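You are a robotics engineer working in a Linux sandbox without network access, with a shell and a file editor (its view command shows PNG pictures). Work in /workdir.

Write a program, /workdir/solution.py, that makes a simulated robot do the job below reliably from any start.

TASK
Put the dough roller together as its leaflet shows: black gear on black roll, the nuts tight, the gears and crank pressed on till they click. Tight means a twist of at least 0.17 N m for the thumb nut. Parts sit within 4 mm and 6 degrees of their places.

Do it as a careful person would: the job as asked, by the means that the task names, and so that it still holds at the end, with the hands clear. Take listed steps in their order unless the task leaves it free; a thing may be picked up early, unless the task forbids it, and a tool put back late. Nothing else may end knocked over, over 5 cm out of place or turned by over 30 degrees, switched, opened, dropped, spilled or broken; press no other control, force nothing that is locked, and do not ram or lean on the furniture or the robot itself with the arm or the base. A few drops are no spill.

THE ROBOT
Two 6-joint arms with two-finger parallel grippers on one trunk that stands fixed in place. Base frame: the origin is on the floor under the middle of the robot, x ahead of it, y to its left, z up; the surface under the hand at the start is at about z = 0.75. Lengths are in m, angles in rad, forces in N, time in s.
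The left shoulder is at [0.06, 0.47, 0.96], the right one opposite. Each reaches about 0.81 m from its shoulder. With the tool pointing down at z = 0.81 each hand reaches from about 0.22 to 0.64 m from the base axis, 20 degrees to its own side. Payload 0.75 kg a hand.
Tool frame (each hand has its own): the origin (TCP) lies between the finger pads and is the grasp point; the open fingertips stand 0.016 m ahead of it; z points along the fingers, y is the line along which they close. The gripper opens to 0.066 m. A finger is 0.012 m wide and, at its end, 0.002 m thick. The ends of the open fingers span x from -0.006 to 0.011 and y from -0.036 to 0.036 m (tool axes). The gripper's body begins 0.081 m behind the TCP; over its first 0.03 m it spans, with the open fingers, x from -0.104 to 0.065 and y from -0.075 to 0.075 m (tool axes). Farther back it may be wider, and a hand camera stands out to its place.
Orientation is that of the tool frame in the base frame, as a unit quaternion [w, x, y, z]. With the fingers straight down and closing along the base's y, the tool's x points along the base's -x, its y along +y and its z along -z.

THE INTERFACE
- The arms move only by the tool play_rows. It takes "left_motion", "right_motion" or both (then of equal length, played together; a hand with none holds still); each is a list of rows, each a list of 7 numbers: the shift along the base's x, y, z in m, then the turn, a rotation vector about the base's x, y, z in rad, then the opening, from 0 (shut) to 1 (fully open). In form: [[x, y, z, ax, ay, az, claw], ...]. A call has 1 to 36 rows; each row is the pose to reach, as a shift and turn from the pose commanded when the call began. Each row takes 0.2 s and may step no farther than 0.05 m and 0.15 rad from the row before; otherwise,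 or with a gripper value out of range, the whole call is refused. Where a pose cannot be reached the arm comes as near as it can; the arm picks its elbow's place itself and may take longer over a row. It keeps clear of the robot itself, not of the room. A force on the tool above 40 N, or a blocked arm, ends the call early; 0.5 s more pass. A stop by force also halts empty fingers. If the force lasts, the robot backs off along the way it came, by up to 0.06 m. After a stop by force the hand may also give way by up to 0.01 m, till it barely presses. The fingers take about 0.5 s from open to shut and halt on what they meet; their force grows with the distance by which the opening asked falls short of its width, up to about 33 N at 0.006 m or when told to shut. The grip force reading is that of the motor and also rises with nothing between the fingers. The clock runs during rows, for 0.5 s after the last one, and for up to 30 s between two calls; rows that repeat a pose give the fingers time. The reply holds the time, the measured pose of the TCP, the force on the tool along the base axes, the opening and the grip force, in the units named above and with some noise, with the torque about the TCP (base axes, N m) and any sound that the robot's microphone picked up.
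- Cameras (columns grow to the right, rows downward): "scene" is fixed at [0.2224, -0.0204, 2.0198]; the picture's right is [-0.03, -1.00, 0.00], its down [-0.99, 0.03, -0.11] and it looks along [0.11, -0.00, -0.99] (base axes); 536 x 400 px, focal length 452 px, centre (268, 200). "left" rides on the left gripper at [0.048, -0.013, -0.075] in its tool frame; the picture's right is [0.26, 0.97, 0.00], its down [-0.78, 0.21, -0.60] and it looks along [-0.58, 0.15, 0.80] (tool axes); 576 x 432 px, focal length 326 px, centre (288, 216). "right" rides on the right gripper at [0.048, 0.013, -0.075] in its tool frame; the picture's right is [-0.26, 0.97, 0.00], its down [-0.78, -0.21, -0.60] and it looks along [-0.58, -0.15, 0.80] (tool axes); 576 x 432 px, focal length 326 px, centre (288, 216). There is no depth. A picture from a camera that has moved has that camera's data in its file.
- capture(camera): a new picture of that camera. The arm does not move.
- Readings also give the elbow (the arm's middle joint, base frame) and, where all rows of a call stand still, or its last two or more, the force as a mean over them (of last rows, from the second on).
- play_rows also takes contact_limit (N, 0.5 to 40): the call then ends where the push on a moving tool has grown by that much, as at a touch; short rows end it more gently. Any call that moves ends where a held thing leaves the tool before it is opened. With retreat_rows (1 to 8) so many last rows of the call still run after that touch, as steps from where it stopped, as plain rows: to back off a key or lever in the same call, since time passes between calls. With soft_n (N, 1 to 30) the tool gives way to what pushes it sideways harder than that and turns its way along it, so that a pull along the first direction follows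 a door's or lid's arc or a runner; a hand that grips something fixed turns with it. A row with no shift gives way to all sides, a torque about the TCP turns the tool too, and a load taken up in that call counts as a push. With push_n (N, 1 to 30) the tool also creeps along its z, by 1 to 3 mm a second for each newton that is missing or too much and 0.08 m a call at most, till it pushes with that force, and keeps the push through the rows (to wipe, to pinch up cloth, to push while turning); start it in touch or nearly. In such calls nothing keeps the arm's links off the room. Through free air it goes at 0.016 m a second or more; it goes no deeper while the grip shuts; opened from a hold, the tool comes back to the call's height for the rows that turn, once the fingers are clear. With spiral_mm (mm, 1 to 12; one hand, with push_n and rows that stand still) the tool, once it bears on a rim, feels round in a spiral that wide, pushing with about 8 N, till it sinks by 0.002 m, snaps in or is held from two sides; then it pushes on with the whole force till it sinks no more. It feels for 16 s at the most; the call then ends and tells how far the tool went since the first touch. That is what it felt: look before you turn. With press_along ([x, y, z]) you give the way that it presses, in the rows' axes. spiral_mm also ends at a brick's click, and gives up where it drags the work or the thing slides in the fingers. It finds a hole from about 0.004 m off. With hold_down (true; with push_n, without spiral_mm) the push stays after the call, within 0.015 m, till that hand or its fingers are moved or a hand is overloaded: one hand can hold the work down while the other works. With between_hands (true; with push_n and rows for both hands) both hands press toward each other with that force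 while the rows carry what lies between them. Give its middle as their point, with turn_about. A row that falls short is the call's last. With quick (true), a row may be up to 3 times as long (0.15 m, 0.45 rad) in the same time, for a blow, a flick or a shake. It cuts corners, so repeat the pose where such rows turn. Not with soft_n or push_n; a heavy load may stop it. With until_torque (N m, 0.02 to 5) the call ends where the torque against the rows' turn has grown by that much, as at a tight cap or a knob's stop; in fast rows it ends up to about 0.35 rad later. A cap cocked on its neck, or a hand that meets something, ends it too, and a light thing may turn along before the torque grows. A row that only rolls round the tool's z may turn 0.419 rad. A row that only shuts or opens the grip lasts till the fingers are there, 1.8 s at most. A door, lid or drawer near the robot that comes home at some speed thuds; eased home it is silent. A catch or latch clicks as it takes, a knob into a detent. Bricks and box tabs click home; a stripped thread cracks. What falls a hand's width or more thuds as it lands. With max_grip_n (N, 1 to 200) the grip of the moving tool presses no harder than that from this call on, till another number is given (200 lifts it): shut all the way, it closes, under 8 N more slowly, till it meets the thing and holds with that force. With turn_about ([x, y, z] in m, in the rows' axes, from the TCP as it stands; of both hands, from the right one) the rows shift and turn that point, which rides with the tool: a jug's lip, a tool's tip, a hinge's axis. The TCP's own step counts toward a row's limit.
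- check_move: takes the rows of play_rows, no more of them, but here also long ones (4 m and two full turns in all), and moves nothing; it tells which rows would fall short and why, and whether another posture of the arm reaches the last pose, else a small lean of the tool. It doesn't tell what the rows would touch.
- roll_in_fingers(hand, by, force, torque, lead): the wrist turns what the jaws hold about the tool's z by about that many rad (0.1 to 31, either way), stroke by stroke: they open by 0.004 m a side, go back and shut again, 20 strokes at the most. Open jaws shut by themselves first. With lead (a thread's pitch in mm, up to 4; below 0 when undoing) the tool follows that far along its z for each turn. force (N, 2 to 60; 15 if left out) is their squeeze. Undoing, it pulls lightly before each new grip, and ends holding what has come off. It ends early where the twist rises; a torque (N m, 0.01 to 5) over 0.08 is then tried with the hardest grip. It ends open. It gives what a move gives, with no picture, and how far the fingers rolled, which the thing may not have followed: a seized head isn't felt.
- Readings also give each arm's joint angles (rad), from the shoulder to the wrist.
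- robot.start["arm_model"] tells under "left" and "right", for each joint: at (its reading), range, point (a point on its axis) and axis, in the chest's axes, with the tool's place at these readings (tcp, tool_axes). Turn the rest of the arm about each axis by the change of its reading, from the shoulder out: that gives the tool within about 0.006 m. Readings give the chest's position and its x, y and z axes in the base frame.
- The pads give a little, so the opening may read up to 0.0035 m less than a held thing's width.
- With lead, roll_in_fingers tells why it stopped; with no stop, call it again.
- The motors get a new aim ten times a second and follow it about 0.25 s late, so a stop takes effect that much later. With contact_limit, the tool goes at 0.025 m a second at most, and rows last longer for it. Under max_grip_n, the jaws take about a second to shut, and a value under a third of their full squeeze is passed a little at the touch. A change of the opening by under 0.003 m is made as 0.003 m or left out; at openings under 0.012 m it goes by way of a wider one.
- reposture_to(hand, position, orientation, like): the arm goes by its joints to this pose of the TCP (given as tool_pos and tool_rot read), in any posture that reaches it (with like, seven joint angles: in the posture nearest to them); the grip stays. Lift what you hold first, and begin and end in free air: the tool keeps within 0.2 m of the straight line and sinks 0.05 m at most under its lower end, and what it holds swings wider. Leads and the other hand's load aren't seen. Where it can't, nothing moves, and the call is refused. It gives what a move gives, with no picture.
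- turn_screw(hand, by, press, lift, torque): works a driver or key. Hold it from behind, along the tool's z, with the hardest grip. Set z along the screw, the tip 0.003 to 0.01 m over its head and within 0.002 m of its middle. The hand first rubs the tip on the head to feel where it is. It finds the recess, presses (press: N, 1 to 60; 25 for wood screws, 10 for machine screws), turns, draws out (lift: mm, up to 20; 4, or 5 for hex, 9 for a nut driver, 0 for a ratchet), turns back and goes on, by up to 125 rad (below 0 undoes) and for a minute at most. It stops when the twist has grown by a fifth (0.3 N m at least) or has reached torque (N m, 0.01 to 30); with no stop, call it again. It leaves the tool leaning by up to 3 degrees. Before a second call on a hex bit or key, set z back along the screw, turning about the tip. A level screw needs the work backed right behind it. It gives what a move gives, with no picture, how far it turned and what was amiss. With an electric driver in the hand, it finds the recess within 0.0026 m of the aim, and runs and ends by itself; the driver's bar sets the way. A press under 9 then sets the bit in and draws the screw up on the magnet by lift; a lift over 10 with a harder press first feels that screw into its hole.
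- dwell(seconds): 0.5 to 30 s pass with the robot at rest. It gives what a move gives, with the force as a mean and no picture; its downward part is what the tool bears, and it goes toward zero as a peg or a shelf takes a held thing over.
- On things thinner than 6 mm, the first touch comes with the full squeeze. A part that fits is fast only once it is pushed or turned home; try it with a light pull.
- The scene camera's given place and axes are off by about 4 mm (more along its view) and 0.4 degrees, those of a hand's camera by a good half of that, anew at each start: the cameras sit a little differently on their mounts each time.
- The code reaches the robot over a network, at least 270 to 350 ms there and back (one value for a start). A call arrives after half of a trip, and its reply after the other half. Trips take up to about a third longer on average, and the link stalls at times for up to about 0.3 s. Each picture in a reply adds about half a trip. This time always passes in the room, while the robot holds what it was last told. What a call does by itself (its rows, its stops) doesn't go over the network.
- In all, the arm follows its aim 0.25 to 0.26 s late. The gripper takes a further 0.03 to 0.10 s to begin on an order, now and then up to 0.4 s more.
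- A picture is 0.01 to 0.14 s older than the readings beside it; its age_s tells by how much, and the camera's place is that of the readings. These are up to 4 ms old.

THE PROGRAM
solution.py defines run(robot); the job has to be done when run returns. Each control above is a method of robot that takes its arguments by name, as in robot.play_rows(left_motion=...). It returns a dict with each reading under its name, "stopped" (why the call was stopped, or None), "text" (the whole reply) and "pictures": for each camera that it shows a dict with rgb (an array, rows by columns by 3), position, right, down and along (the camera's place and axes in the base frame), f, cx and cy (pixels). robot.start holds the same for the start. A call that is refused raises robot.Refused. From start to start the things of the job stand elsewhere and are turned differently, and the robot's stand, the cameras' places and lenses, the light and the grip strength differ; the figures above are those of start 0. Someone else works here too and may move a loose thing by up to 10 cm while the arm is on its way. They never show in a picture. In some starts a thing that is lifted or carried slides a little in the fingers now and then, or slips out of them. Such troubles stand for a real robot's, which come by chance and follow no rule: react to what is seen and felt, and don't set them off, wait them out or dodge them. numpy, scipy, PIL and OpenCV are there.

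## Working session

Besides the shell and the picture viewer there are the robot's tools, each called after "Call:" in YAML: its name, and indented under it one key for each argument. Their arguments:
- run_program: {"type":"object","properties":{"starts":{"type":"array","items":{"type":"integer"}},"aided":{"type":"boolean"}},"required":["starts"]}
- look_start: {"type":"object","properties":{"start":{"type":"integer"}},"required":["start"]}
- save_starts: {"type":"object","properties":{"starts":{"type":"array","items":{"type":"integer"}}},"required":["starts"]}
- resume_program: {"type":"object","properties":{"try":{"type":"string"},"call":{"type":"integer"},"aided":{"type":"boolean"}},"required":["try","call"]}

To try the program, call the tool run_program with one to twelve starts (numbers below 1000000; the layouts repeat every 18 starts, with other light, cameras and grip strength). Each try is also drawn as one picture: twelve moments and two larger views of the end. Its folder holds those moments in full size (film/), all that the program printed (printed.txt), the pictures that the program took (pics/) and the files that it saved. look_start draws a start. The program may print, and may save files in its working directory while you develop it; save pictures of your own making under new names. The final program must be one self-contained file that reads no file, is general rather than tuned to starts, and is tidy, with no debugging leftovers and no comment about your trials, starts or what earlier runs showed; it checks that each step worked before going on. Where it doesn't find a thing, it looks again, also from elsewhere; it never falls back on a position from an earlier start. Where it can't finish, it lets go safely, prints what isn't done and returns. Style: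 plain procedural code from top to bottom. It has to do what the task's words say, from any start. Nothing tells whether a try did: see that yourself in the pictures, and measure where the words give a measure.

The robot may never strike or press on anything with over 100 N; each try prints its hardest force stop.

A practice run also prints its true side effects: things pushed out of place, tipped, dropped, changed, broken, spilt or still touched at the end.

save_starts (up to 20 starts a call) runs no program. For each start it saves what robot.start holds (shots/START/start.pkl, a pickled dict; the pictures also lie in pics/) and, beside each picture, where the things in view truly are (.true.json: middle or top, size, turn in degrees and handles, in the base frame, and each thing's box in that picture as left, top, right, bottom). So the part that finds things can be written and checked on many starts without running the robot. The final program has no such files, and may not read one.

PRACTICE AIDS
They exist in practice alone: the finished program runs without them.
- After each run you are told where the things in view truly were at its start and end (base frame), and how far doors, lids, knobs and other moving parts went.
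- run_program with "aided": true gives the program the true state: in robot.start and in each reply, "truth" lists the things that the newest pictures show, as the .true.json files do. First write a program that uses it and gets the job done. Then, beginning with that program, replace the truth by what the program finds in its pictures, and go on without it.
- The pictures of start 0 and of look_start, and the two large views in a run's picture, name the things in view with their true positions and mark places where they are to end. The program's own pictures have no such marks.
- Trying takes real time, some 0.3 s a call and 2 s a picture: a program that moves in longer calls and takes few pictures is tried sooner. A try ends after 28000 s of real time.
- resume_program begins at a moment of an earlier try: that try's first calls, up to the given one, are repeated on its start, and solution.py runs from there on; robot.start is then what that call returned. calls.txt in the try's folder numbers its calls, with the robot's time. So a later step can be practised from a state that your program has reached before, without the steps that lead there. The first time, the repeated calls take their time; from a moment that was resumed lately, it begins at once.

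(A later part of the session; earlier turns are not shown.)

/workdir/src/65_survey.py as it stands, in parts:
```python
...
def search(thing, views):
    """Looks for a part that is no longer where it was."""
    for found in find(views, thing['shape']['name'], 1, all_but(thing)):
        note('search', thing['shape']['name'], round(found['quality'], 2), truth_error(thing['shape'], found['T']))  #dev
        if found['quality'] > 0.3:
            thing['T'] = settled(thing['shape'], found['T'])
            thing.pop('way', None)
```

```bash
cd /workdir && cat src/60_moving.py src/77_pushing.py
```

```text
# ---------------------------------------------------------------- moving the arms
# The joints sag under load and stick within a band of friction. Each move aims past its goal by both, and ends with the
# aim back in the middle of the band, so that the arm stays put. What is still missing is learnt as it goes.

SAG = np.array([0, 3.5, 2.2, 12.6, 3.9, 3.4]) * 1e-3
BAND = np.array([2.6, 11, 4, 2.3, 2.6, 2.2]) * 1e-3
BAND_PER_LOAD = np.array([0, 1.23, 0.72, 0.6, 1.5, 0]) * 1e-3
GIVE = np.array([6.4, 3.5, 2.2, 14, 7.4, 75]) * 1e-3
LINK = {}
SOUNDS = []


class Setback(Exception):
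    """Something did not go as planned; the step is to be tried again."""


class Refusal(Setback):
    """The robot did not accept a call, and nothing has moved."""


# A fit to a useless picture or a search that finds nothing may break down, which is a setback like any other.
TROUBLES = (Setback, ValueError, IndexError)


def call(control, **arguments):
    try:
        reply = getattr(LINK['robot'], control)(**arguments)
    except LINK['robot'].Refused as refusal:
        raise Refusal(f'{control} was refused: {refusal}')
    take_readings(reply)
    SOUNDS.extend(line for line in reply['text'].split('heard:')[1:])
    return reply


def look(camera):
    return make_view(camera, LINK['robot'].capture(camera=camera)['pictures'][camera])


def tool_of(arm):
    return tool_pose(arm, arm['q'])


def resting_aim(arm, q):
    return q - SAG * gravity_load(arm, q) + arm['trim'].mean(0)


def reposture(arm, aim):
    """Sends the arm by its joints, which also makes its commanded pose known. Returns whether it agreed to go."""
    T = chain(arm, aim)[0]
    x, y, z, w = Rotation.from_matrix(T[:3, :3]).as_quat().tolist()
    try:
        reply = call('reposture_to', hand=arm['hand'], position=T[:3, 3].tolist(), orientation=[w, x, y, z], like=np.insert(aim, 2, 0).tolist())
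    except Refusal:
        return False
    arm['aim'] = None if reply['stopped'] else aim
    if reply['stopped']:
        raise Setback(f"stopped: {reply['stopped']}")
    return True


def take_aim(arm):
    """Makes sure that the arm's commanded pose is known; failing all else, it is taken to be where the arm rests."""
    if arm['aim'] is None and not reposture(arm, resting_aim(arm, arm['q'])):
        arm['aim'] = resting_aim(arm, arm['q'])


def play(aims, **options):
    """Plays lists of joint aims, one list of equal length for each hand that is to move."""
    for hand in aims:
        take_aim(ARMS[hand])
    hands = list(aims)
    both = np.stack([np.vstack([ARMS[hand]['aim'], aims[hand]]) for hand in hands], 1)
    flanges = np.stack([chain(ARMS[hand], both[:, k])[0] for k, hand in enumerate(hands)], 1)
    rows = []
    for k in range(1, len(both)):
        steps = np.array([difference(a, b) for a, b in zip(flanges[k], flanges[k - 1])])
        pieces = int(max(norm(steps[:, :3]).max() / 0.045, norm(steps[:, 3:]).max() / 0.14)) + 1
        rows += list(np.linspace(both[k - 1], both[k], pieces + 1)[1:])
    for first in range(0, len(rows), 36):
        motions, part = {}, np.array(rows[first:first + 36])
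        for k, hand in enumerate(hands):
            arm = ARMS[hand]
            origin = chain(arm, arm['aim'])[0]
            motions[hand + '_motion'] = [difference(T, origin).tolist() + [arm['claw']] for T in chain(arm, part[:, k])[0]]
        reply = call('play_rows', **motions, **options)
        cut_short = reply['stopped'] or 'short' in reply['text']
        for k, hand in enumerate(hands):
            ARMS[hand]['aim'] = None if cut_short else part[-1, k]
        if cut_short:
            break
    return reply


def friction_band(arm, q):
    return BAND + BAND_PER_LOAD * np.abs(gravity_load(arm, q))


def aims_along(arm, qs, hold=2, rest=True):
    """The aims that take the joints through these angles, and the way that each joint goes last."""
    qs = np.reshape(qs, (-1, 6))
    steps = np.diff(np.vstack([arm['q'], qs]), axis=0)
    ways = np.clip(steps * np.sqrt(len(qs)) / 0.0008, -1, 1)
    band = friction_band(arm, qs) + (arm['trim'][1] - arm['trim'][0]) / 2
    aims = resting_aim(arm, qs) + 0.9 * ways * band
    return np.vstack([aims] + [aims[-1]] * hold + [resting_aim(arm, qs[-1])] * rest), ways[-1]


def follow(arm, qs, learning=0.0, hold=2, force=np.zeros(3), **options):
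    """Moves through some postures, one a row, bearing with a force on what the tool meets.
    A stretched arm lands by chance, so little is learnt from it."""
    aims, ways = aims_along(arm, qs, hold)
    reply = play({arm['hand']: aims + GIVE * (force @ jacobian(arm, arm['q'], tool_of(arm)[:3, 3])[:3])}, **options)
    if reply['stopped']:
        raise Setback(f"stopped: {reply['stopped']}")
    missing = np.clip(np.reshape(qs, (-1, 6))[-1] - arm['q'], -0.008, 0.008) * np.interp(arm['q'][2], (0.55, 0.8), (0.1, 1))
    arm['trim'] = np.clip(arm['trim'] + learning * missing * np.array([np.clip(-ways, 0, 1), np.clip(ways, 0, 1)]) ** 2, -0.02, 0.02)
    return reply


def nearest_posture(arm, tool, like):
    """The posture for a tool pose. A pose that lies just too far is reached with the tool leaning a little."""
    leaning = np.r_[0, 0, 0, unit(np.cross(tool[:3, 2], tool[:3, 3] - arm['shoulder']))]
    for lean in np.arange(0, 0.12, 0.004):
        options = postures(arm, nudged(tool, lean * leaning))[0]
        distances = np.where(options[:, 2] > 0.33, np.abs(options - like).max(1), 9)
        if distances.min() < 0.9:
            return options[distances.argmin()]
    raise Setback('out of reach')


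def straight(arm, tool, step, start=None):
    """Postures along the straight way to a tool pose."""
    q = arm['q'] if start is None else start
    origin = tool_pose(arm, q)
    change, qs = difference(tool, origin), []
    count = int(max(norm(change[:3]), 0.15 * norm(change[3:])) / step) + 1
    for share in np.arange(1, count + 1) / count:
        q = nearest_posture(arm, nudged(origin, change * share), q)
        qs.append(q)
    return np.array(qs)


def miss(arm, tool):
    gap = difference(tool, tool_of(arm))
    return max(norm(gap[:3]), 0.08 * norm(gap[3:]))


def glide(arm, tool, step=0.012, within=None):
    """Moves the tool straight through free air and, if asked, corrects till it is within so much of the pose."""
    follow(arm, straight(arm, tool, step), 0.3)
    for _ in range(4):
        if within is None or miss(arm, tool) < within:
            break
        follow(arm, straight(arm, tool, step), 0.5)


def line_up(arm, tool, point, way, size, within=0.4 * MM):
    """Corrects the tool's pose so that a point riding on it lies true across the way. The light joints, which step more
    finely than the shoulder and the elbow, do it alone where they can."""
    along = np.outer(way, way)
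    weights = np.block([[np.eye(3) - 0.8 * along, 0 * along], [0 * along, size * (0.35 * np.eye(3) + 0.65 * along)]])
    for attempt in range(8):
        now = tool_of(arm)
        gap = weights @ lever(now[:3, 3], point) @ difference(tool, now)
        if norm(gap) < within * (1 + 0.1 * attempt):
            break
        for joints in ([0, 3, 4, 5], range(6)):
            J, step = (weights @ jacobian(arm, arm['q'], point))[:, joints], np.zeros(6)
            step[joints] = np.linalg.solve(J.T @ J + 1e-4 * np.eye(len(joints)), J.T @ gap)
            if norm(gap - J @ step[joints]) < 0.8 * within:
                break
        follow(arm, arm['q'] + step, 0.4)
    note('  line_up', attempt, round(norm(gap) * 1000, 2))  #dev


def run_along(arm, corners):
    """Plays a way between postures in rows, with a gentle start and end. Returns whether the arm got there."""
    qs = np.vstack([joint_line(a, b, 0.02)[1:] for a, b in zip([arm['q']] + corners, corners)])
    tools = chain(arm, np.vstack([arm['q'], qs]))[0]
    lengths = np.maximum.reduce([norm(np.diff(tools[:, :3, 3], axis=0)) / 0.036, np.abs(np.diff(np.vstack([arm['q'], qs]), axis=0)).max(1) / 0.14,
                                 np.linalg.norm(np.diff(tools[:, :3, :3], axis=0), axis=(1, 2)) / 0.18])
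    progress = np.cumsum(lengths / np.clip(np.minimum(np.cumsum(lengths), np.cumsum(lengths[::-1])[::-1]) / 2 + 0.3, 0, 1))
    qs = qs[np.unique(np.r_[np.searchsorted(progress, np.arange(1, progress[-1])), len(qs) - 1])]
    stretched = np.abs(qs[:, 4]) < 0.2
    for part in np.split(np.arange(len(qs)), np.flatnonzero(np.diff(stretched)) + 1):
        last = qs[min(part[-1] + stretched[part[0]], len(qs) - 1)]
        if not (stretched[part[0]] and reposture(arm, resting_aim(arm, last))):
            if 'would meet' in follow(arm, np.vstack([qs[part[:-1]], last]), hold=1)['text']:
                raise Setback('the way leads too near the robot itself')
        if np.abs(arm['q'] - last).max() > 0.06:
            return False
    return True


def travel(arm, goal):
    """Takes the arm through free air to a posture: in rows or, where they fall short, by its joints."""
    arm['trim'] *= 0.7
    for in_rows in (True, False):
        corners = route(arm, goal, max(arm['width'], arm['claw'] * OPEN))
        if corners is None:
            raise Setback('no free way')
        if in_rows and run_along(arm, corners):
            return
    for a, b in zip([arm['q']] + corners, corners):
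        if not all(reposture(arm, resting_aim(arm, q)) for q in joint_line(a, b, 0.5)[1:]):
            raise Setback('the arm finds no way')


def spin(arm, angle, step=0.41, **options):
    """Rolls the tool about its own z with the last joint alone."""
    take_aim(arm)
    axis = chain(arm, arm['aim'])[0][:3, 2]
    rows = [[0, 0, 0] + (axis * a).tolist() + [arm['claw']] for a in np.linspace(0, angle, int(abs(angle) / step) + 2)[1:]]
    reply = call('play_rows', **{arm['hand'] + '_motion': rows}, **options)
    arm['aim'] = None if reply['stopped'] or 'short' in reply['text'] else arm['aim'] + np.eye(6)[5] * angle * arm['side']
    return reply


def set_fingers(arm, width, rows=1, **options):
    arm['claw'] = float(np.clip(width / OPEN, 0, 1))
    take_aim(arm)
    return play({arm['hand']: [arm['aim']] * rows}, **options)


def parking_posture(arm):
    return postures(arm, pose((0.24, -0.44 * arm['side'], 1.1), np.diag([-1.0, 1, -1])))[0, 0]


def park(arm):
    if not arm['held'] and np.abs(arm['q'] - parking_posture(arm)).max() > 0.2:
        travel(arm, parking_posture(arm))


# ---------------------------------------------------------------- pushing a part to where it can be gripped

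SHUT = dict(opening=0, width=0)
YAWS = np.radians(np.arange(-180, 180, 10))


def shut_hand_at(arm, tip):
    """A random pose of the shut hand with its tip at a spot, leaning outward as a far reach needs it."""
    out = tip - arm['shoulder']
    R = turns(2, np.arctan2(out[1], out[0]) + RNG.normal(0, 0.3)) @ turns(1, np.pi - RNG.uniform(0, 1.05)) @ turns(2, np.pi * RNG.integers(2))
    return pose(tip - R @ (0.003, 0, TIP), R)


def first_touch(tool, points, way):
    """How far along a way from this pose the shut hand is when it first touches some points, and the point that it touches."""
    local, distances = apply(inv(tool), points), np.arange(-0.04, 0.02, 0.001)
    shifts = distances[:, None, None] * (way @ tool[:3, :3])
    close = np.flatnonzero(hand_gap(local - shifts[4::8], 0).min(0) < 0.005)
    gaps = hand_gap(local[close] - shifts, 0)
    k = np.argmax(gaps.min(1, initial=1) < 0.0005)
    return (distances[k], points[close[gaps[k].argmin()]]) if k else (np.nan, None)


def would_skid(thing, touch, way):
    """Whether fingertips that bear on this spot of a part would slide off it rather than draw it along."""
    shape = thing['shape']
    normal = thing['T'][:3, :3] @ shape['normal'][norm(shape['skin'] - apply(inv(thing['T']), touch)).argmin()]
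    return normal @ unit(EZ - 0.4 * unit(way)) < 0.89


def stroke(arm, thing, points, feet, way, from_above):
    """A random stroke of the shut hand that slides a part this way: a push from behind, which turns it too, or a draw with the
    fingertips bearing on it from above. Returns the hand's poses, the part's track and how doubtful it is; None if it is of no use."""
    tip, toward = points[RNG.integers(len(points))], -EZ if from_above else unit(way)
    tool = shut_hand_at(arm, tip)
    if tip[2] < floor_under(tip[None])[0] + (0.002 if from_above else 0.005) or not np.isfinite(postures(arm, tool)).any():
        return None
    near = nearby(points, tip[None], 0.04)
    distance, touch = first_touch(tool, near, toward)
    if touch is None or from_above and (norm(touch - tip - toward * distance) > 0.006 or would_skid(thing, touch, way)):
        return None
    foot = touch + unit(way) * 0.6 * (touch[2] - floor_under(touch[None])[0])
    tipping = max(0.004 - cv2.pointPolygonTest(feet, tuple(foot[:2] / MM), True) * MM, 0)
    spread, track = 0.85 * feet.reshape(-1, 2).std(0) * MM, [thing['T']]
    for share in np.arange(6) / 6:
        lever_arm = (touch + share * way - apply(track[-1], thing['shape']['middle'])) * (1, 1, 0) * (not from_above)
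        swing = np.cross(lever_arm, way / 6) / (spread @ spread + lever_arm @ lever_arm + 1e-5)
        track.append(nudged(track[-1], np.r_[way / 6, swing], touch + share * way))
    turned, tool = difference(track[-1], track[0])[5], shifted(tool, toward * distance)
    errors = np.array([np.cross(unit(way), EZ), unit(way)]) * 0.006 if from_above else np.array([np.cross(toward, EZ), 0.6 * EZ]) * 0.004
    if abs(turned) < 1.1:
        return dict(arm=arm, touching=tool, first=shifted(tool, -0.008 * toward), last=shifted(tool, way), toward=toward,
                    force=(1.5 * unit(way) - 5 * EZ) * from_above, track=np.array(track), turned=turned,
                    doubt=150 * tipping + 0.5 * abs(turned) + 8 * norm(way) + from_above * (thing.get('skids', 0) / 2 + 0.3 - 4 * norm(way)),
                    misses=lambda: np.array([first_touch(shifted(tool, error), near, toward)[0] for error in np.vstack([errors, -errors])]))


def hindrance(placed, start, tree):
    """For sets of a part's points, the gap to other things and whether the part would have had to climb a step or leave the table."""
    gaps = np.minimum(tree.query(placed, distance_upper_bound=0.05)[0], placed[..., 1] - TABLE['right']).min(-1)
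    climbing = floor_under(placed + 0.002 * unit(placed - start + 1e-9)) > np.maximum(start[:, 2] - 0.001, floor_under(start) + 0.001)
    return gaps, (climbing | ~on_table(placed, 0.01)).any(-1)


def reach_to(placed):
    return np.min([norm((placed.mean(-2) - arm['shoulder'])[..., :2]) for arm in ARMS.values()], 0)


def is_open(track, points, tree):
    placed = np.array([apply(T, points) for T in track])
    gaps, stuck = hindrance(placed[1:], placed[0], tree)
    return gaps.min() > min(tree.query(placed[0])[0].min() - 0.0005, 0.006) and not stuck.any() and reach_to(placed[-1]) < max(reach_to(placed[0]), 0.715)


def way_left(points, tree):
    """For a part shifted by whole centimetres, how far it still has to slide, round what is in its way, to lie well within reach and in the open."""
    placed = points + np.dstack([*np.mgrid[-30:31, -30:31], np.zeros((61, 61))])[:, :, None] * 0.01
    gaps, stuck = hindrance(placed, points, tree)
    tolls = 0.06 * (stuck | (gaps < 0.004)) + 0.02 * (reach_to(placed) > 0.71)
    left = np.where((reach_to(placed) < 0.54) & (gaps > 0.025) & ~stuck, 0, 9.0)
    for _ in range(70):
        left = np.minimum(left, ndimage.grey_erosion(left, structure=-0.01 * np.hypot(*np.mgrid[-1:2, -1:2])) + tolls)
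    return left


def turn_left(thing, grasps):
    """For a part turned on the spot by each of YAWS, how far it still has to turn to lie well for some hand."""
    places = [nudged(thing['T'], np.r_[0, 0, 0, yaw * EZ], middle_of(thing)) for yaw in YAWS]
    costs = (site(places, -0.045 * EZ, grasps)['least'] + [grasp['cost'] for grasp in grasps]).min((1, 2))
    costs = np.minimum(ndimage.maximum_filter1d(costs, 3, mode='wrap'), costs + 3)
    good = YAWS[costs < min(costs.min() + 2, 99)]
    return np.abs((YAWS[:, None] - good + np.pi) % (2 * np.pi) - np.pi).min(1, initial=np.pi)


def is_sound(option, cloud):
    """Whether the arm can make a stroke, and the fingers meet the part squarely even if they are a little off."""
    option['q'], end = (stance(option['arm'], option[end], SHUT, -0.035 * EZ, cloud, 0.003)[1] for end in ('first', 'last'))
    if option['q'] is None or end is None or np.abs(option['q'] - end).max() > 1.2:
        return False
    misses = option['misses']()
    return bool(np.all(np.abs(misses[::2]) < 0.0045) and np.all(misses < 0.008))


def strokes_for(thing, cloud):
    """Many strokes that slide a part along an open way, those with the most gain and the least doubt first."""
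    shape, tree, options = thing['shape'], cKDTree(cloud), []
    points = apply(thing['T'], cloud_of(shape))
    heights = heights_of(points)
    feet = cv2.convexHull((points[heights < heights.min() + 0.003, :2] / MM).astype(np.float32))
    left, to_turn = way_left(evenly(points, 100), tree), turn_left(thing, grasps_of(shape))
    arms = [arm for arm in ARMS.values() if norm((points - arm['shoulder'])[:, :2]).min() < 0.75]
    for arm, from_above in [(arm, k % 2 == 0) for arm in arms for k in range(4400)]:
        way = turns(2, RNG.uniform(0, 2 * np.pi))[0] * RNG.uniform(0.02, 0.11 if from_above else 0.085)
        option = stroke(arm, thing, points, feet, way, from_above)
        if option and is_open(option['track'], evenly(cloud_of(shape), 150), tree):
            shift = apply(option['track'][-1], shape['middle']) - middle_of(thing)
            gain = np.clip(left[30, 30] - ndimage.map_coordinates(left, 30 + 100 * shift[:2, None], order=1)[0], -0.04, norm(shift))
            gain += 0.1 * (np.interp(0, YAWS, to_turn) - np.interp(option['turned'], YAWS, to_turn))
            options.append(dict(option, gain=gain, doubt=option['doubt'] - 25 * gain))
    return sorted(options, key=lambda option: option['doubt'])[:500]


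def best_stroke(thing):
    """The stroke after which a part is easy to pick up or, if it takes more than one, that with the most gain."""
    cloud, grasps = obstacles(thing), grasps_of(thing['shape'])
    options = strokes_for(thing, cloud)
    onward = next((option for option in options if is_sound(option, cloud)), None)
    if not onward:
        raise Setback(f"no way to take hold of the {thing['shape']['name']}")
    ends = site([option['track'][-1] for option in options], -0.045 * EZ, grasps, np.array([option['doubt'] for option in options]))
    goal = staging(thing['shape'], grasps, cloud)
    while True:
        cost, holds = cheapest_way(ends, None, goal, grasps, cloud)
        note('  strokes', len(options), round(float(cost), 1), round(onward['gain'] * 1000), round(onward['doubt'], 1))  #dev
        if not holds or cost > 8 and onward['gain'] > 0.025:
            return onward
        if is_sound(options[holds[0]['place']], cloud):
            return options[holds[0]['place']]
        ends['least'][holds[0]['place']] = np.inf


def push_free(thing):
    """Slides or turns a part that can't be gripped as it lies."""
    best = best_stroke(thing)
    arm, first, last = best['arm'], best['first'], best['last']
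    clear = shifted(last, -0.006 * best['toward'])
    note('PUSH', thing['shape']['name'], arm['hand'], 'drag' * bool(best['force'].any()), difference(best['track'][-1], thing['T']) * [1000, 1000, 1000, 57, 57, 57], first[:3, 2], apply(inv(thing['T']), apply(first, (0.003, 0, TIP))) * 1000)  #dev
    park(other_arm(arm))
    arm['claw'] = 0.0
    travel(arm, straight(arm, shifted(first, 0.035 * EZ), 0.02, best['q'])[-1])
    glide(arm, shifted(first, 0.004 * EZ), 0.008, 0.002)
    for tool, bearing in ((first, 0), (best['touching'], EZ), (last, 1)):
        follow(arm, straight(arm, tool, 0.0035), force=bearing * best['force'])
        note('  pushing', difference(tool_of(arm), tool)[:3] * 1000, felt(arm))  #dev
    thing.update(T=best['track'][-1], views=[], skids=thing.get('skids', 0) + int(tool_of(arm)[2, 3] < last[2, 3] - 0.007))
    for tool, step in ((clear, 0.004), (shifted(clear, 0.03 * EZ), 0.008)):
        follow(arm, straight(arm, tool, step))
```

```bash
cd /workdir && cat src/45_calibration.py src/65_survey.py; cat dev/r1.py; cat dev/ed.py; cp -r src bak/src_c18a
```

```text
# ---------------------------------------------------------------- calibration

LYING_FLAT = [0.05, 0.05, 0.3 * MM, 0.0005, 0.0005, 0.3]


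def find_mount(arm, views):
    """Finds where the camera sits on its gripper, from the outline of the fingers in the mean of some pictures."""
    tips = make_shape(mirrored([KINDS['finger']['solids'][0] + EY * views[0]['width'] / 2], 1), 1)
    image = np.mean([view['image'] for view in views], 0, np.float32)
    view = dict(views[0], image=image, T=arm['mount'], free=np.full(views[0]['size'], 255, np.uint8), spread=(1e-5, 1e-4), blur=0.01)
    view['free'][260:] = view['free'][:, :4] = view['free'][:, -4:] = 0
    index, outline = edges_in_view(view, tips, np.eye(4), ())
    index = index[outline & (tips['edge'][index, 2] > -0.028)]
    edge, eye = tips['edge'][index], arm['mount'][:3, 3]
    outward = unit(np.cross(tips['tangent'][index], eye - edge)) * 0.7 * MM
    outward *= np.sign(np.sum(outward * tips['sides'][index].sum(1), 1))[:, None]
    shifts = (np.indices((13, 9, 13)).reshape(3, -1).T - (6, 4, 6)) * 1.2 * MM
    outside, inside = (pixels(image.mean(2), project(view, edge + s * outward + shifts[:, None])[0]) for s in (1, -1))
    contrast = np.mean(np.clip(outside - inside, -30, 30) * (inside > 0), 1)
    found = fit([view], tips, pose(shifts[contrast.argmax()]), belief([0.003] * 3 + [0.003] * 3), (6, 4, 3, 2))
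    arm['mount'] = inv(found['T']) @ arm['mount']
    for view in views:
        place_view(view)


def sightings_of(thing, views, found, least=0.3):
    return [dict(thing=thing, view=view, in_camera=inv(view['T']) @ seen, information=information)
            for view, seen, information, edges, count in zip(views, found['seen'], found['informations'], found['edges'], found['counts'])
            if edges > least and count > 25]


def calibrate(sightings, views):
    """Adjusts both arms' errors, the scene camera and the landmarks' poses till all sightings agree."""
    landmarks = list({id(s['thing']): s['thing'] for s in sightings}.values())
    slots = {id(thing): 54 + 6 * k for k, thing in enumerate(landmarks)}
    for tolerance in (1e5, 1e3, 100, 20, 10, 10):
        spreads = np.r_[CALIBRATION_SPREAD, CALIBRATION_SPREAD, 0.004, 0.004, 0.008, [0.007] * 3, LYING_FLAT * len(landmarks)]
        levels = [np.r_[0, 0, t['T'][2, 3] - TABLE_Z, np.cross(EZ, t['T'][:3, 2])] for t in landmarks]
        H = np.diag(spreads ** -2)
        g = -H @ np.concatenate([ARMS['left']['calibration'], ARMS['right']['calibration'], SCENE_CALIBRATION] + levels)
        for s in sightings:
            view, arm, J = s['view'], s['view']['arm'], np.zeros((6, len(g)))
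            if arm:
                q = view['joints'][arm['hand']]
                tool, load = tool_pose(arm, q), gravity_load(arm, q)
                seen = tool @ arm['mount'] @ s['in_camera']
                by_joint, first = jacobian(arm, q + joint_error(arm, q), seen[:3, 3]), 12 + 12 * arm['side']
                J[:, first:first + 24] = np.c_[by_joint, by_joint * load, by_joint * np.tanh(load / 0.05),
                                               lever(tool[:3, 3], seen[:3, 3]) @ np.kron(np.eye(2), tool[:3, :3])]
            else:
                seen = nudged(view['given'], SCENE_CALIBRATION) @ s['in_camera']
                J[:, 48:54] = lever(view['T'][:3, 3], seen[:3, 3])
            J[:, slots[id(s['thing'])] + np.arange(6)] = -np.eye(6)
            gap = difference(s['thing']['T'], seen)
            W = s['information'] @ np.linalg.inv(np.eye(6) + camera_doubt(view, seen[:3, 3]) @ s['information'])
            s['misfit'] = gap @ W @ gap
            W /= 1 + s['misfit'] / tolerance
            H += J.T @ W @ J
            g += J.T @ W @ gap
        x = np.linalg.solve(H, g)
        ARMS['left']['calibration'] += x[:24]
        ARMS['right']['calibration'] += x[24:48]
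        SCENE_CALIBRATION[:] += x[48:54]
        for thing in landmarks:
            thing['T'] = nudged(thing['T'], x[slots[id(thing)]:][:6])
    for view in views:
        place_view(view)


def sight_frame(frame, view):
    """Finds the frame in a picture whose camera's pose is only roughly known."""
    eye, middle = view['T'][:3, 3], apply(frame['T'], frame['shape']['middle'])
    guesses = np.array([nudged(frame['T'], np.r_[(middle - eye) * farther, unit(middle - eye) * roll], middle)
                        for roll in np.linspace(-0.15, 0.15, 9) for farther in (-0.08, -0.04, 0, 0.04, 0.08)])
    fits = [fit([view], frame['shape'], T, belief([0.02] * 3 + [0.06] * 3), (9, 7, 5, 4, 3, 2))
            for _, T in scan(view, frame['shape'], guesses, 0.08, 3)]
    return sightings_of(frame, [view], max(fits, key=lambda found: found['edges'][0]))


# ---------------------------------------------------------------- looking round

SIGHTINGS = []
SPOT_IN_PICTURE = unit([0, -0.25, 1])


def viewpoints(arm, targets, distances, steepness, margin, tries=600, lowest=0):
    """Random postures in which the hand's camera looks at one of the targets from free air."""
    azimuth, elevation = RNG.uniform(0, 2 * np.pi, tries), np.radians(RNG.uniform(*steepness, tries))
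    R = turns(2, azimuth) @ turns(1, np.pi / 2 + elevation) @ turns(2, RNG.uniform(0, 2 * np.pi, tries))
    eyes = np.reshape(targets, (-1, 3))[RNG.integers(np.size(targets) // 3, size=tries)] - R[:, :, 2] * RNG.uniform(*distances, (tries, 1))
    tools = poses(eyes, R @ upright_turn(SPOT_IN_PICTURE)) @ inv(arm['mount'])
    qs = postures(arm, tools[(tools[:, 2, :] @ np.c_[hand_points(OPEN), np.ones(120)].T).min(1) > lowest]).reshape(-1, 6)
    qs = qs[(np.abs(qs[:, 4]) > 0.3) & (np.abs(qs[:, 3]) < 1.9) & (qs[:, 2] > 0.45)][:tries // 4]
    return qs[clearance(arm, qs, OPEN, obstacles()[::4]) > margin] if len(qs) else qs


def joint_distance(qs, q):
    return norm((qs - q) * (2, 2, 1.5, 1, 1.5, 0.6))


def visit(arm, qs):
    """Takes a picture from each posture that can be reached, the nearest first."""
    views, qs = [], list(qs)
    park(other_arm(arm))
    while qs:
        try:
            travel(arm, qs.pop(int(joint_distance(np.array(qs), arm['q']).argmin())))
            views.append(look(arm['hand']))
        except Setback:
            pass
    return views


def sharpness_over(view, cells):
    rays = view['T'][:3, 3] - cells
    return in_sight(view, cells) * np.minimum(0.36 / norm(rays), 1) ** 2 * unit(rays)[:, 2] ** 2


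def sweep(arm, cells, wanted, count):
    """Pictures that between them show these cells of the table; wanted tells how much each cell still needs."""
    park(other_arm(arm))
    qs = viewpoints(arm, cells, (0.3, 0.42), (55, 90), 0.025, 1500, 0.93)
    if not len(qs):
        return []
    covers = np.array([sharpness_over(dict(arm['sample view'], T=T), cells) for T in tool_pose(arm, qs) @ arm['mount']])
    chosen = []
    for _ in range(count):
        best = np.argmax(covers @ wanted)
        chosen.append(qs[best])
        wanted *= 1 - 0.75 * covers[best]
        covers[joint_distance(qs, qs[best]) < 0.6] = 0
    return visit(arm, chosen)


def table_cells():
    cells = MAP[::8, ::8].reshape(-1, 3).astype(float)
    return cells[on_table(cells, 0) & (cells[:, 0] < TABLE['near'] + 0.53) & (cells[:, 1] < TABLE['right'] + 1.13)]


def survey():
    """Finds the frame and what stands round it, calibrates both arms on them and returns pictures of the whole table."""
    for arm in ARMS.values():
        reposture(arm, resting_aim(arm, arm['q']) - (0, 0.15, 0, 0, 0, 0))
        reposture(arm, resting_aim(arm, parking_posture(arm)))
    scene = look('scene')
    TABLE.update(right=-0.75)
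    frame = find_landmark(scene, 'frame', clues([scene], KINDS['frame'], 1, (), 0.07)[0], 0.06, 36)
    for name, offset, reach in (('rack board', (0, 0.29, 0), 0.11), ('gear board', (0, -0.35, 0), 0.11), ('leaflet', (0.29, -0.04, 0), 0.12)):
        find_landmark(scene, name, frame['T'][:3, 3] + offset, reach, 26)
    TABLE.update(right=-0.56)
    views = [scene]
    sightings = sightings_of(frame, views, fit(views, frame['shape'], frame['T'], belief(LYING_FLAT), (3, 2), doubt=3))
    for arm in ARMS.values():
        qs = viewpoints(arm, middle_of(frame), (0.27, 0.36), (42, 90), 0.028, 2000, 0.96)
        chosen = [qs[joint_distance(qs, arm['q']).argmin()]]
        while len(chosen) < 6:
            chosen.append(qs[np.min([joint_distance(qs, q) for q in chosen], 0).argmax()])
        seen = visit(arm, chosen)
        find_mount(arm, seen)
        arm['sample view'] = dict(seen[0], image=None, joints=dict(seen[0]['joints']))
        sightings += [sighting for view in seen for sighting in sight_frame(frame, view)]
        views += seen
    calibrate(sightings, views)
    find_table(views)
    cells = table_cells()
    wanted = np.prod([1 - 0.5 * sharpness_over(view, cells) for view in views], 0)
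    for arm, count in ((ARMS['right'], 7), (ARMS['left'], 4)):
        views += sweep(arm, cells, wanted, count)
    for reaches in ((8, 6, 4, 3, 2), (3, 2)):
        sightings = []
        for thing in things_named('frame', 'rack board', 'gear board'):
            sightings += sightings_of(thing, views, fit(views, thing['shape'], thing['T'], belief(LYING_FLAT), reaches, all_but(thing), 3))
        calibrate(sightings, views)
    find_table(views)
    SIGHTINGS.extend(sightings)
    return views


def look_round(centre=None, radius=0.0):
    """New pictures of the whole table, or of what lies within a radius of a spot."""
    cells = table_cells()
    cells = cells if centre is None else cells[norm(cells - centre) < radius]
    wanted, views = np.ones(len(cells)), []
    for arm in ARMS.values() if centre is None else [nearer_arm(centre)]:
        arm['claw'] = 1.0
        views += sweep(arm, cells, wanted, 6 if centre is None else 4) if len(cells) else []
    return views


PARTS = {'cover': 1, 'guard': 1, 'block': 2, 'bar': 2, 'idler roll': 1, 'drive roll': 1, 'black gear': 1, 'white gear': 1, 'crank': 1,
         'nut': 4, 'tray': 1, 'chute': 1}


def take_stock(views, least):
    """Adds the parts that the views show to the known things. Returns the names of those still missing."""
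    for name, count in PARTS.items():
        missing = count - len(things_named(name))
        for found in find(views, name, missing) if missing else ():
            note('stock', name, round(found['quality'], 2), truth_error(KINDS[name], found['T']))  #dev
            if found['quality'] > least:
                THINGS.append(dict(shape=KINDS[name], T=settled(KINDS[name], found['T']), state='loose', views=[]))
    return [name for name, count in PARTS.items() if len(things_named(name)) < count]


def nearer_arm(spot):
    return min(ARMS.values(), key=lambda arm: norm(spot - arm['shoulder']))


def close_views(arm, points, count, others, taken=()):
    """Pictures of some points from near by, each from another side than the pictures already taken."""
    spot = points.mean(0)
    radius = norm(points - spot).max()
    park(other_arm(arm))
    arm['claw'] = 1.0
    for farther in (0, 0.06, 0.12):
        qs = viewpoints(arm, spot, (0.11 + 0.8 * radius + farther, 0.16 + 1.6 * radius + farther), (32, 82), 0.016, 1600)
        if len(qs) > 12:
            break
    qs = qs[np.argsort(joint_distance(qs, arm['q']))[:50]]
    cameras = tool_pose(arm, qs) @ arm['mount']
    rays = cameras[:, :3, 3] - spot
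    merits = np.array([unblocked(dict(arm['sample view'], T=T), points, others).mean() ** 2 for T in cameras]) / norm(rays)
    merits *= (0.5 + unit(rays)[:, 2]) / (1 + 0.15 * joint_distance(qs, arm['q']))
    sides, chosen = [unit(view['T'][:3, 3] - spot) for view in taken], []
    while len(chosen) < min(count, len(qs)):
        k = np.argmax(merits * np.prod([np.minimum(norm(unit(rays) - side) / 0.7, 1) for side in sides], 0))
        chosen.append(qs[k])
        sides.append(unit(rays[k]))
    return visit(arm, chosen)


def marks_of(thing):
    return apply(thing['T'], thing['shape']['edge'][evenly(np.arange(len(thing['shape']['edge'])), 24)])


def inspect(thing):
    """Looks closely at a loose part to learn how it lies. If it is no longer there, it is searched for."""
    shape, others = thing['shape'], all_but(thing)
    for attempt in range(4):
        arm, views = nearer_arm(middle_of(thing)), []
        for count in (2, 1):
            views += close_views(arm, marks_of(thing), count, others, views)
            found = examine(views, shape, middle_of(thing), 0.008 + 0.3 * shape['radius'], others, [thing['T']])
            note('inspect', shape['name'], round(found['quality'], 2), found['quality'] and truth_error(shape, found['T']))  #dev
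            found['quality'] and snap('inspect', found['views'], shape, found['seen'])  #dev
            if not 0.25 < found['quality'] < 0.6:
                break
        if found['quality'] > 0.45 - 0.03 * attempt:
            thing.update(T=settled(shape, found['T']), views=found['views'])
            return
        search(thing, look_round(middle_of(thing), 0.14) if attempt == 0 else look_round())
    raise Setback(f"the {shape['name']} is not to be found")


def search(thing, views):
    """Looks for a part that is no longer where it was."""
    for found in find(views, thing['shape']['name'], 1, all_but(thing)):
        note('search', thing['shape']['name'], round(found['quality'], 2), truth_error(thing['shape'], found['T']))  #dev
        if found['quality'] > 0.3:
            thing['T'] = settled(thing['shape'], found['T'])
            thing.pop('way', None)
import sys; sys.path.insert(0,'/workdir/dev')
exec(open('/workdir/dev/lib.py').read())
for run,start in [a.split(':') for a in sys.argv[1:]]:
    L=[]
    for l in stream(int(run),int(start)):
        if l.get('where') and 'refit_frame' in l['where']: L.append(l)
        elif len(L)>=6 or (L and l.get('tag')=='ready'): break
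    L=L[:6]
    set_up_arms(pickle.load(open('/workdir/shots/0/start.pkl','rb')))
    views=[view_at(l) for l in L]
    for v in views: v['arm']=ARMS[v['arm']['hand']]
    frame=things_named('frame')[0];T0=frame['T']
    def rep(tag,f,t): print(run,start,tag,f['edges'],difference(f['T'],T0)*[1000,1000,1000,57,57,57],round(time.time()-t,1))
    t=time.time();f=fit(views,frame['shape'],T0,belief(LYING_FLAT),(16,12,8,6,4,3),all_but(frame),3);rep('old',f,t)
    for c in np.c_[circle(0.008,sides=4),np.zeros(4)]:
        t=time.time();f=fit(views,frame['shape'],shifted(T0,c),belief(LYING_FLAT),(16,12,8,6,4,3),all_but(frame),3);rep('shift',f,t)
    t=time.time();f=fit(views,frame['shape'],T0,belief(LYING_FLAT),(30,22,16,12,8,6,4,3),all_but(frame),3);rep('wide',f,t)
    t=time.time()
    for v in views:
        s=sight_frame(frame,v)
        print('  single',s and difference(v['T']@s[0]['in_camera'],T0)*[1000,1000,1000,57,57,57])
    print(round(time.time()-t,1))
def sub(f,a,b,n=1):
    p='/workdir/'+(f if '/' in f else [x for x in __import__('glob').glob('src/'+f+'_*.py',root_dir='/workdir')][0]);s=open(p).read()
    assert s.count(a)>=1,('missing',f,a[:60]);assert n==0 or s.count(a)==n,('count',s.count(a),f,a[:60])
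    open(p,'w').write(s.replace(a,b))
def fn(f,name,new):
    import re
    p='/workdir/'+(f if '/' in f else [x for x in __import__('glob').glob('src/'+f+'_*.py',root_dir='/workdir')][0]);s=open(p).read()
    m=re.search(r'^def '+name+r'\(.*?\n(?=\n\n\S|\Z)',s,re.S|re.M);assert m,name
    open(p,'w').write(s[:m.start()]+(new.strip('\n')+'\n' if new.strip() else '')+s[m.end()+(0 if new.strip() else 2):])
```

```bash
cd /workdir && cat dev/r2.py; grep -n "def judge" -A22 src/50_finding.py; grep -n "def lying_at" -A4 src/*.py; grep -n "def hand_room" -A22 src/55_clearance.py; grep -n "def circle" -A5 src/*.py; cat dev/lib.py
```

```text
import sys; sys.path.insert(0,'/workdir/dev')
exec(open('/workdir/dev/lib.py').read())
L=[l for l in stream(36,1025) if l.get('state')]
set_up_arms(pickle.load(open('/workdir/shots/0/start.pkl','rb')))
for l in L:
    if l.get('tag')=='ready': enter_state(l); print('guard',middle_of(things_named('guard')[0]))
for l in L[-2:]:
    enter_state(l); arm=ARMS['right']; th=arm['held']
    print(l.get('call'), arm['q'], tool_of(arm)[:3,3], tool_of(arm)[:3,2], th.get('started'), th.get('way'), apply(inv(frame_pose()),(tool_of(arm)@th['in hand'])[:3,3]))
    way,qs=way_out(th),[arm['q']]
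    for distance in np.arange(0.005, norm(way) + 0.04, 0.005):
        options = postures(arm, shifted(tool_of(arm), -unit(way) * distance))[0]
        qs += [q for q in options if np.abs(q - qs[-1]).max() < 0.3][:1]
    print(len(qs),clearance(arm, qs, arm['width'], obstacles())*1000)
151:def judge(views, shape, found, others):
152-    """Adds to a fit how well edges and colour bear it out."""
153-    shares = found['counts'] / max(found['counts'].sum(), 1)
154-    inside, beside = shares @ [colour_fit(view, shape, seen, others) for view, seen in zip(views, found['seen'])]
155-    colour = 0.4 + 0.6 * inside - 0.1 * beside if shape['tint'] == 'steel' else inside - 0.5 * beside
156-    found['quality'] = (shares @ found['edges']) * (0.5 + 0.5 * colour) * min(1, found['counts'].sum() / 30)
157-    return found
158-
159-
160-def quality_of(found):
161-    return found['quality']
162-
163-
164-def rack_places(name):
165-    """Where on the boards this kind of thing is kept."""
166-    places = {'drive roll': [('rack board', (-26.3, -125.6, 29), 0)], 'idler roll': [('rack board', (-26.3, -63.6, 29), 0)],
167-              'white gear': [('gear board', (69, -5, 25), 0)], 'black gear': [('gear board', (129, -5, 25), 0)]}
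168-    slots = [('rack board', (0, y, 8), yaw) for y in (35.2, 120.2) for yaw in (0, np.pi)] * (name in ('guard', 'chute'))
169-    return [things_named(board)[0]['T'] @ pose(np.array(place) * MM, turn(yaw * EZ)) for board, place, yaw in places.get(name, slots)]
170-
171-
172-def without_leaflet(view):
173-    """A copy of a view with the leaflet blanked out, as its drawings look much like parts."""
src/50_finding.py:26:def lying_at(point, yaw):
src/50_finding.py-27-    return poses(np.r_[point[:2], TABLE_Z], turns(2, yaw))
src/50_finding.py-28-
src/50_finding.py-29-
src/50_finding.py-30-def floor_under(points, inset=0.0):
63:def hand_room(tools, width, cloud, enough=0.03):
64-    """The least gap between the gripper and the things round it, at each tool pose. The fingertips may come closest."""
65-    placed = hand_points(width) @ np.swapaxes(tools[:, :3, :3], 1, 2) + tools[:, None, :3, 3]
66-    gaps = (room_gap(placed) + np.r_[[0.003] * 8, [0] * 40, [-0.004] * 72]).min(1)
67-    for k in range(len(tools) if len(cloud) else 0):
68-        gaps[k] = min(gaps[k], hand_gap(apply(inv(tools[k]), nearby(cloud, placed[k], enough)), width).min(initial=enough))
69-    return gaps
70-
71-
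72-def arm_room(arm, qs, alone=False):
73-    """The least gap between the arm's links and the room or the robot itself, at each posture."""
74-    balls, radii = arm_balls(arm, qs + joint_error(arm, qs))
75-    gaps = (room_gap(balls[:, 3:14]) - radii[3:14]).min(1)
76-    own = np.maximum(norm(balls[:, 13:, :2] - arm['shoulder'][:2]) - 0.11, balls[:, 13:, 2] - 1.02) - radii[13:]
77-    gaps = np.minimum(gaps, own.min(1))
78-    if not alone:
79-        other = other_arm(arm)
80-        theirs = arm_balls(other, other['q'] + joint_error(other, other['q']))[0]
81-        gaps = np.minimum(gaps, (norm(balls[:, :, None] - theirs) - radii - radii[:, None]).min((1, 2)))
82-    return gaps
83-
84-
85-def clearance(arm, qs, width, cloud):
src/10_geom.py:73:def circle(radius, centre=(0, 0), sides=24):
src/10_geom.py-74-    a = (np.arange(sides) + 0.5) * 2 * np.pi / sides
src/10_geom.py-75-    return np.c_[np.cos(a), np.sin(a)] * radius * (1 + (np.pi / sides) ** 2 / 3) + centre
src/10_geom.py-76-
src/10_geom.py-77-
src/10_geom.py-78-def rod(axis, radius, start, end, centre=(0, 0), end_radius=None, sides=24):
import sys,glob,time,pickle; sys.path.insert(0,'/workdir/dev')
for f in sorted(glob.glob('/workdir/src/*.py')): exec(compile(open(f).read(),f,'exec'))
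from lg import load,grid
np.set_printoptions(precision=2,suppress=True,linewidth=170)
def show(view,items,sc=1,size=None,centre=None,others=(),cols=((255,0,255),(0,255,0),(0,200,255))):
    im=np.clip((view['image']/15.)**2-8,0,255);im=(255*(im/255)**0.8).astype(np.uint8)
    im[view['free']==0]=im[view['free']==0]*[1,0.8,0.8]
    if size is None: o=np.zeros(2);size=im.shape[1::-1]
    else:
        if centre is None: centre=project(view,apply(items[0][1],items[0][0]['middle']))[0]
        o=np.array(centre)-np.array(size)/2
    im=cv2.warpAffine(im,np.array([[sc,0,-o[0]*sc],[0,sc,-o[1]*sc]]),(int(size[0]*sc),int(size[1]*sc)),flags=cv2.INTER_CUBIC)
    for it in items:
        sh,T=it[:2];idx=edges_in_view(view,sh,T,[t for t in others if t['T'] is not T])[0]
        if len(idx)==0: continue
        for p in (project(view,apply(T,sh['edge'][idx]))[0]-o)*sc: cv2.circle(im,tuple(int(x) for x in np.round(p*16)),int(8+3*min(sc,2)),cols[it[2] if len(it)>2 else 0],-1,cv2.LINE_AA,4)
    return im
def views11(n):
    L=load(f'/workdir/runs/011_start{n}/log.pkl');CASTS.clear();THINGS.clear();set_up_arms(L[0]['start']);return L
def view_of(l):
    take_readings(l['read']);return make_view(l['cam'],l['pic'])
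def calibrated(n):
    L=views11(n);c,s,T=pickle.load(open(f'/workdir/dev/cal{n}.pkl','rb'));SCENE_CALIBRATION[:]=s
    for h in c: ARMS[h]['calibration'],ARMS[h]['mount']=c[h]
    V=[view_of(l) for l in L[1:]]
    for v,l in zip(V,L[1:]): v['tag']=l['tag'];v['l']=l
    return V,T
def rect(V,T,lo,hi,z,sc=2,step=20):
    # best-view mosaic on plane z of frame T (mm); picture right=+x, up=+y
    a=np.arange(lo[0],hi[0],1/sc);b=np.arange(hi[1],lo[1],-1/sc)
    P=apply(T,np.insert(np.stack(np.meshgrid(a,b),-1),2,z,axis=2)*MM);best=np.zeros(P.shape[:2]);out=np.zeros(P.shape,np.uint8)
    for v in V:
        uv,d=project(v,P);r=v['T'][:3,3]-P;w=in_sight(v,P)*v['f']/norm(r)*unit(r)[...,2]**4
        im=pixels(v['image'],uv);out[w>best]=im[w>best];best=np.maximum(best,w)
    out=(255*(np.clip((out/15.)**2-8,0,255)/255)**0.8).astype(np.uint8)
    for x in np.arange(np.ceil(lo[0]/step)*step,hi[0],step):
        for y in np.arange(np.ceil(lo[1]/step)*step,hi[1],step): cv2.circle(out,(int((x-lo[0])*sc),int((hi[1]-y)*sc)),1,(255,0,255),-1)
        if x%(2*step)==0: cv2.putText(out,f'{x:.0f}',(int((x-lo[0])*sc)-10,out.shape[0]-3),0,0.35,(0,0,255),1,cv2.LINE_AA)
    for y in np.arange(np.ceil(lo[1]/step)*step,hi[1],step):
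        if y%(2*step)==0: cv2.putText(out,f'{y:.0f}',(1,int((hi[1]-y)*sc)+4),0,0.35,(0,0,255),1,cv2.LINE_AA)
    return out
def flat(x,y,yaw=-90,z=0.75): return pose((x,y,z),turn(EZ*np.radians(yaw)))
from sn import stream
def enter_state(l):
    s=l['state'];SCENE_CALIBRATION[:]=s['scene'];TABLE.update(s['table']);CASTS.clear();CASTS.update(s['casts']);THINGS.clear()
    for t in s['things']: THINGS.append(dict(t,shape=KINDS[t['name']],views=[]))
    for h,a in s['arms'].items():
        ARMS[h]=dict(a);ARMS[h]['held']=next((t for t,k in zip(THINGS,s['held'][h]) if k),None)
    for step,k in zip(STEPS,s.get('steps',[])): step['thing']=None if k is None else THINGS[k]
    for step,k in zip(STEPS,s.get('done',[])): step['done']=k
def view_at(l):
    enter_state(l);return make_view(l['cam'],dict(l['pic'],rgb=cv2.imdecode(l['pic']['rgb'],1)))
def note(*a): print(*a) if LOUD[0] else None
LOUD=[1]
def snap(*a): pass
def truth_error(*a): return ''
```

```bash
cd /workdir && cat > dev/h1.py <<'E'
import sys,glob,re,collections,numpy as np
D=collections.defaultdict(list)
for run in sys.argv[1:]:
  for f in sorted(glob.glob(f'/workdir/runs/{int(run):03d}_start*/trace.txt')):
    name=None;low=[]
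    for l in open(f):
        m=re.search(r'inspect ([a-z ]+?) [\d]',l)
        if m: name=m.group(1)
        m=re.search(r'PLAN ([a-z ]+?) [\di]',l)
        if m: name=m.group(1)
        m=re.search(r'  held ([-\d.]+) ([-\d.]+)',l)
        if m:
            q=max(float(m.group(1)),float(m.group(2)));D[name].append(q)
            if q<0.36: low.append((name,q))
    if low: print(f.split('/')[3],low)
for n,v in D.items(): print(n,len(v),np.percentile(v,[0,2,5,10,50]).round(2))
E
python3 dev/h1.py 33 34 35 36
```

```text
033_start57 [('white gear', 0.32), ('white gear', 0.35)]
033_start61 [('block', 0.23), ('block', 0.35), ('block', 0.19), ('block', 0.2), ('block', 0.25), ('block', 0.28), ('block', 0.31), ('block', 0.24), ('block', 0.21), ('block', 0.28), ('block', 0.29), ('block', 0.2), ('block', 0.19), ('white gear', 0.33)]
033_start64 [('white gear', 0.28), ('white gear', 0.27), ('white gear', 0.29)]
033_start65 [('white gear', 0.25), ('white gear', 0.27), ('white gear', 0.27), ('white gear', 0.32)]
033_start67 [('nut', 0.31), ('nut', 0.31), ('nut', 0.31), ('nut', 0.35)]
033_start72 [('white gear', 0.34)]
033_start81 [('white gear', 0.33), ('white gear', 0.29), ('white gear', 0.27), ('white gear', 0.26), ('white gear', 0.27)]
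036_start1014 [('white gear', 0.34)]
036_start1020 [('white gear', 0.27), ('white gear', 0.35)]
036_start1024 [('block', 0.35), ('block', 0.34), ('block', 0.33), ('block', 0.24), ('block', 0.32), ('block', 0.25), ('block', 0.24), ('block', 0.25), ('block', 0.23), ('block', 0.24), ('block', 0.35), ('block', 0.21), ('block', 0.18), ('block', 0.18), ('block', 0.21), ('block', 0.21), ('block', 0.19)]
036_start1038 [('nut', 0.32)]
036_start1056 [('white gear', 0.32), ('white gear', 0.24), ('white gear', 0.31), ('white gear', 0.29), ('white gear', 0.3)]
nut 528 [0.31 0.37 0.39 0.42 0.56]
block 361 [0.18 0.21 0.25 0.38 0.64]
crank 127 [0.44 0.47 0.49 0.52 0.57]
idler roll 96 [0.63 0.65 0.67 0.7  0.75]
drive roll 113 [0.55 0.6  0.66 0.67 0.77]
bar 211 [0.47 0.5  0.51 0.52 0.6 ]
black gear 125 [0.49 0.51 0.51 0.52 0.64]
white gear 116 [0.24 0.26 0.27 0.29 0.43]
cover 152 [0.56 0.59 0.6  0.62 0.7 ]
guard 213 [0.45 0.55 0.62 0.67 0.77]
```

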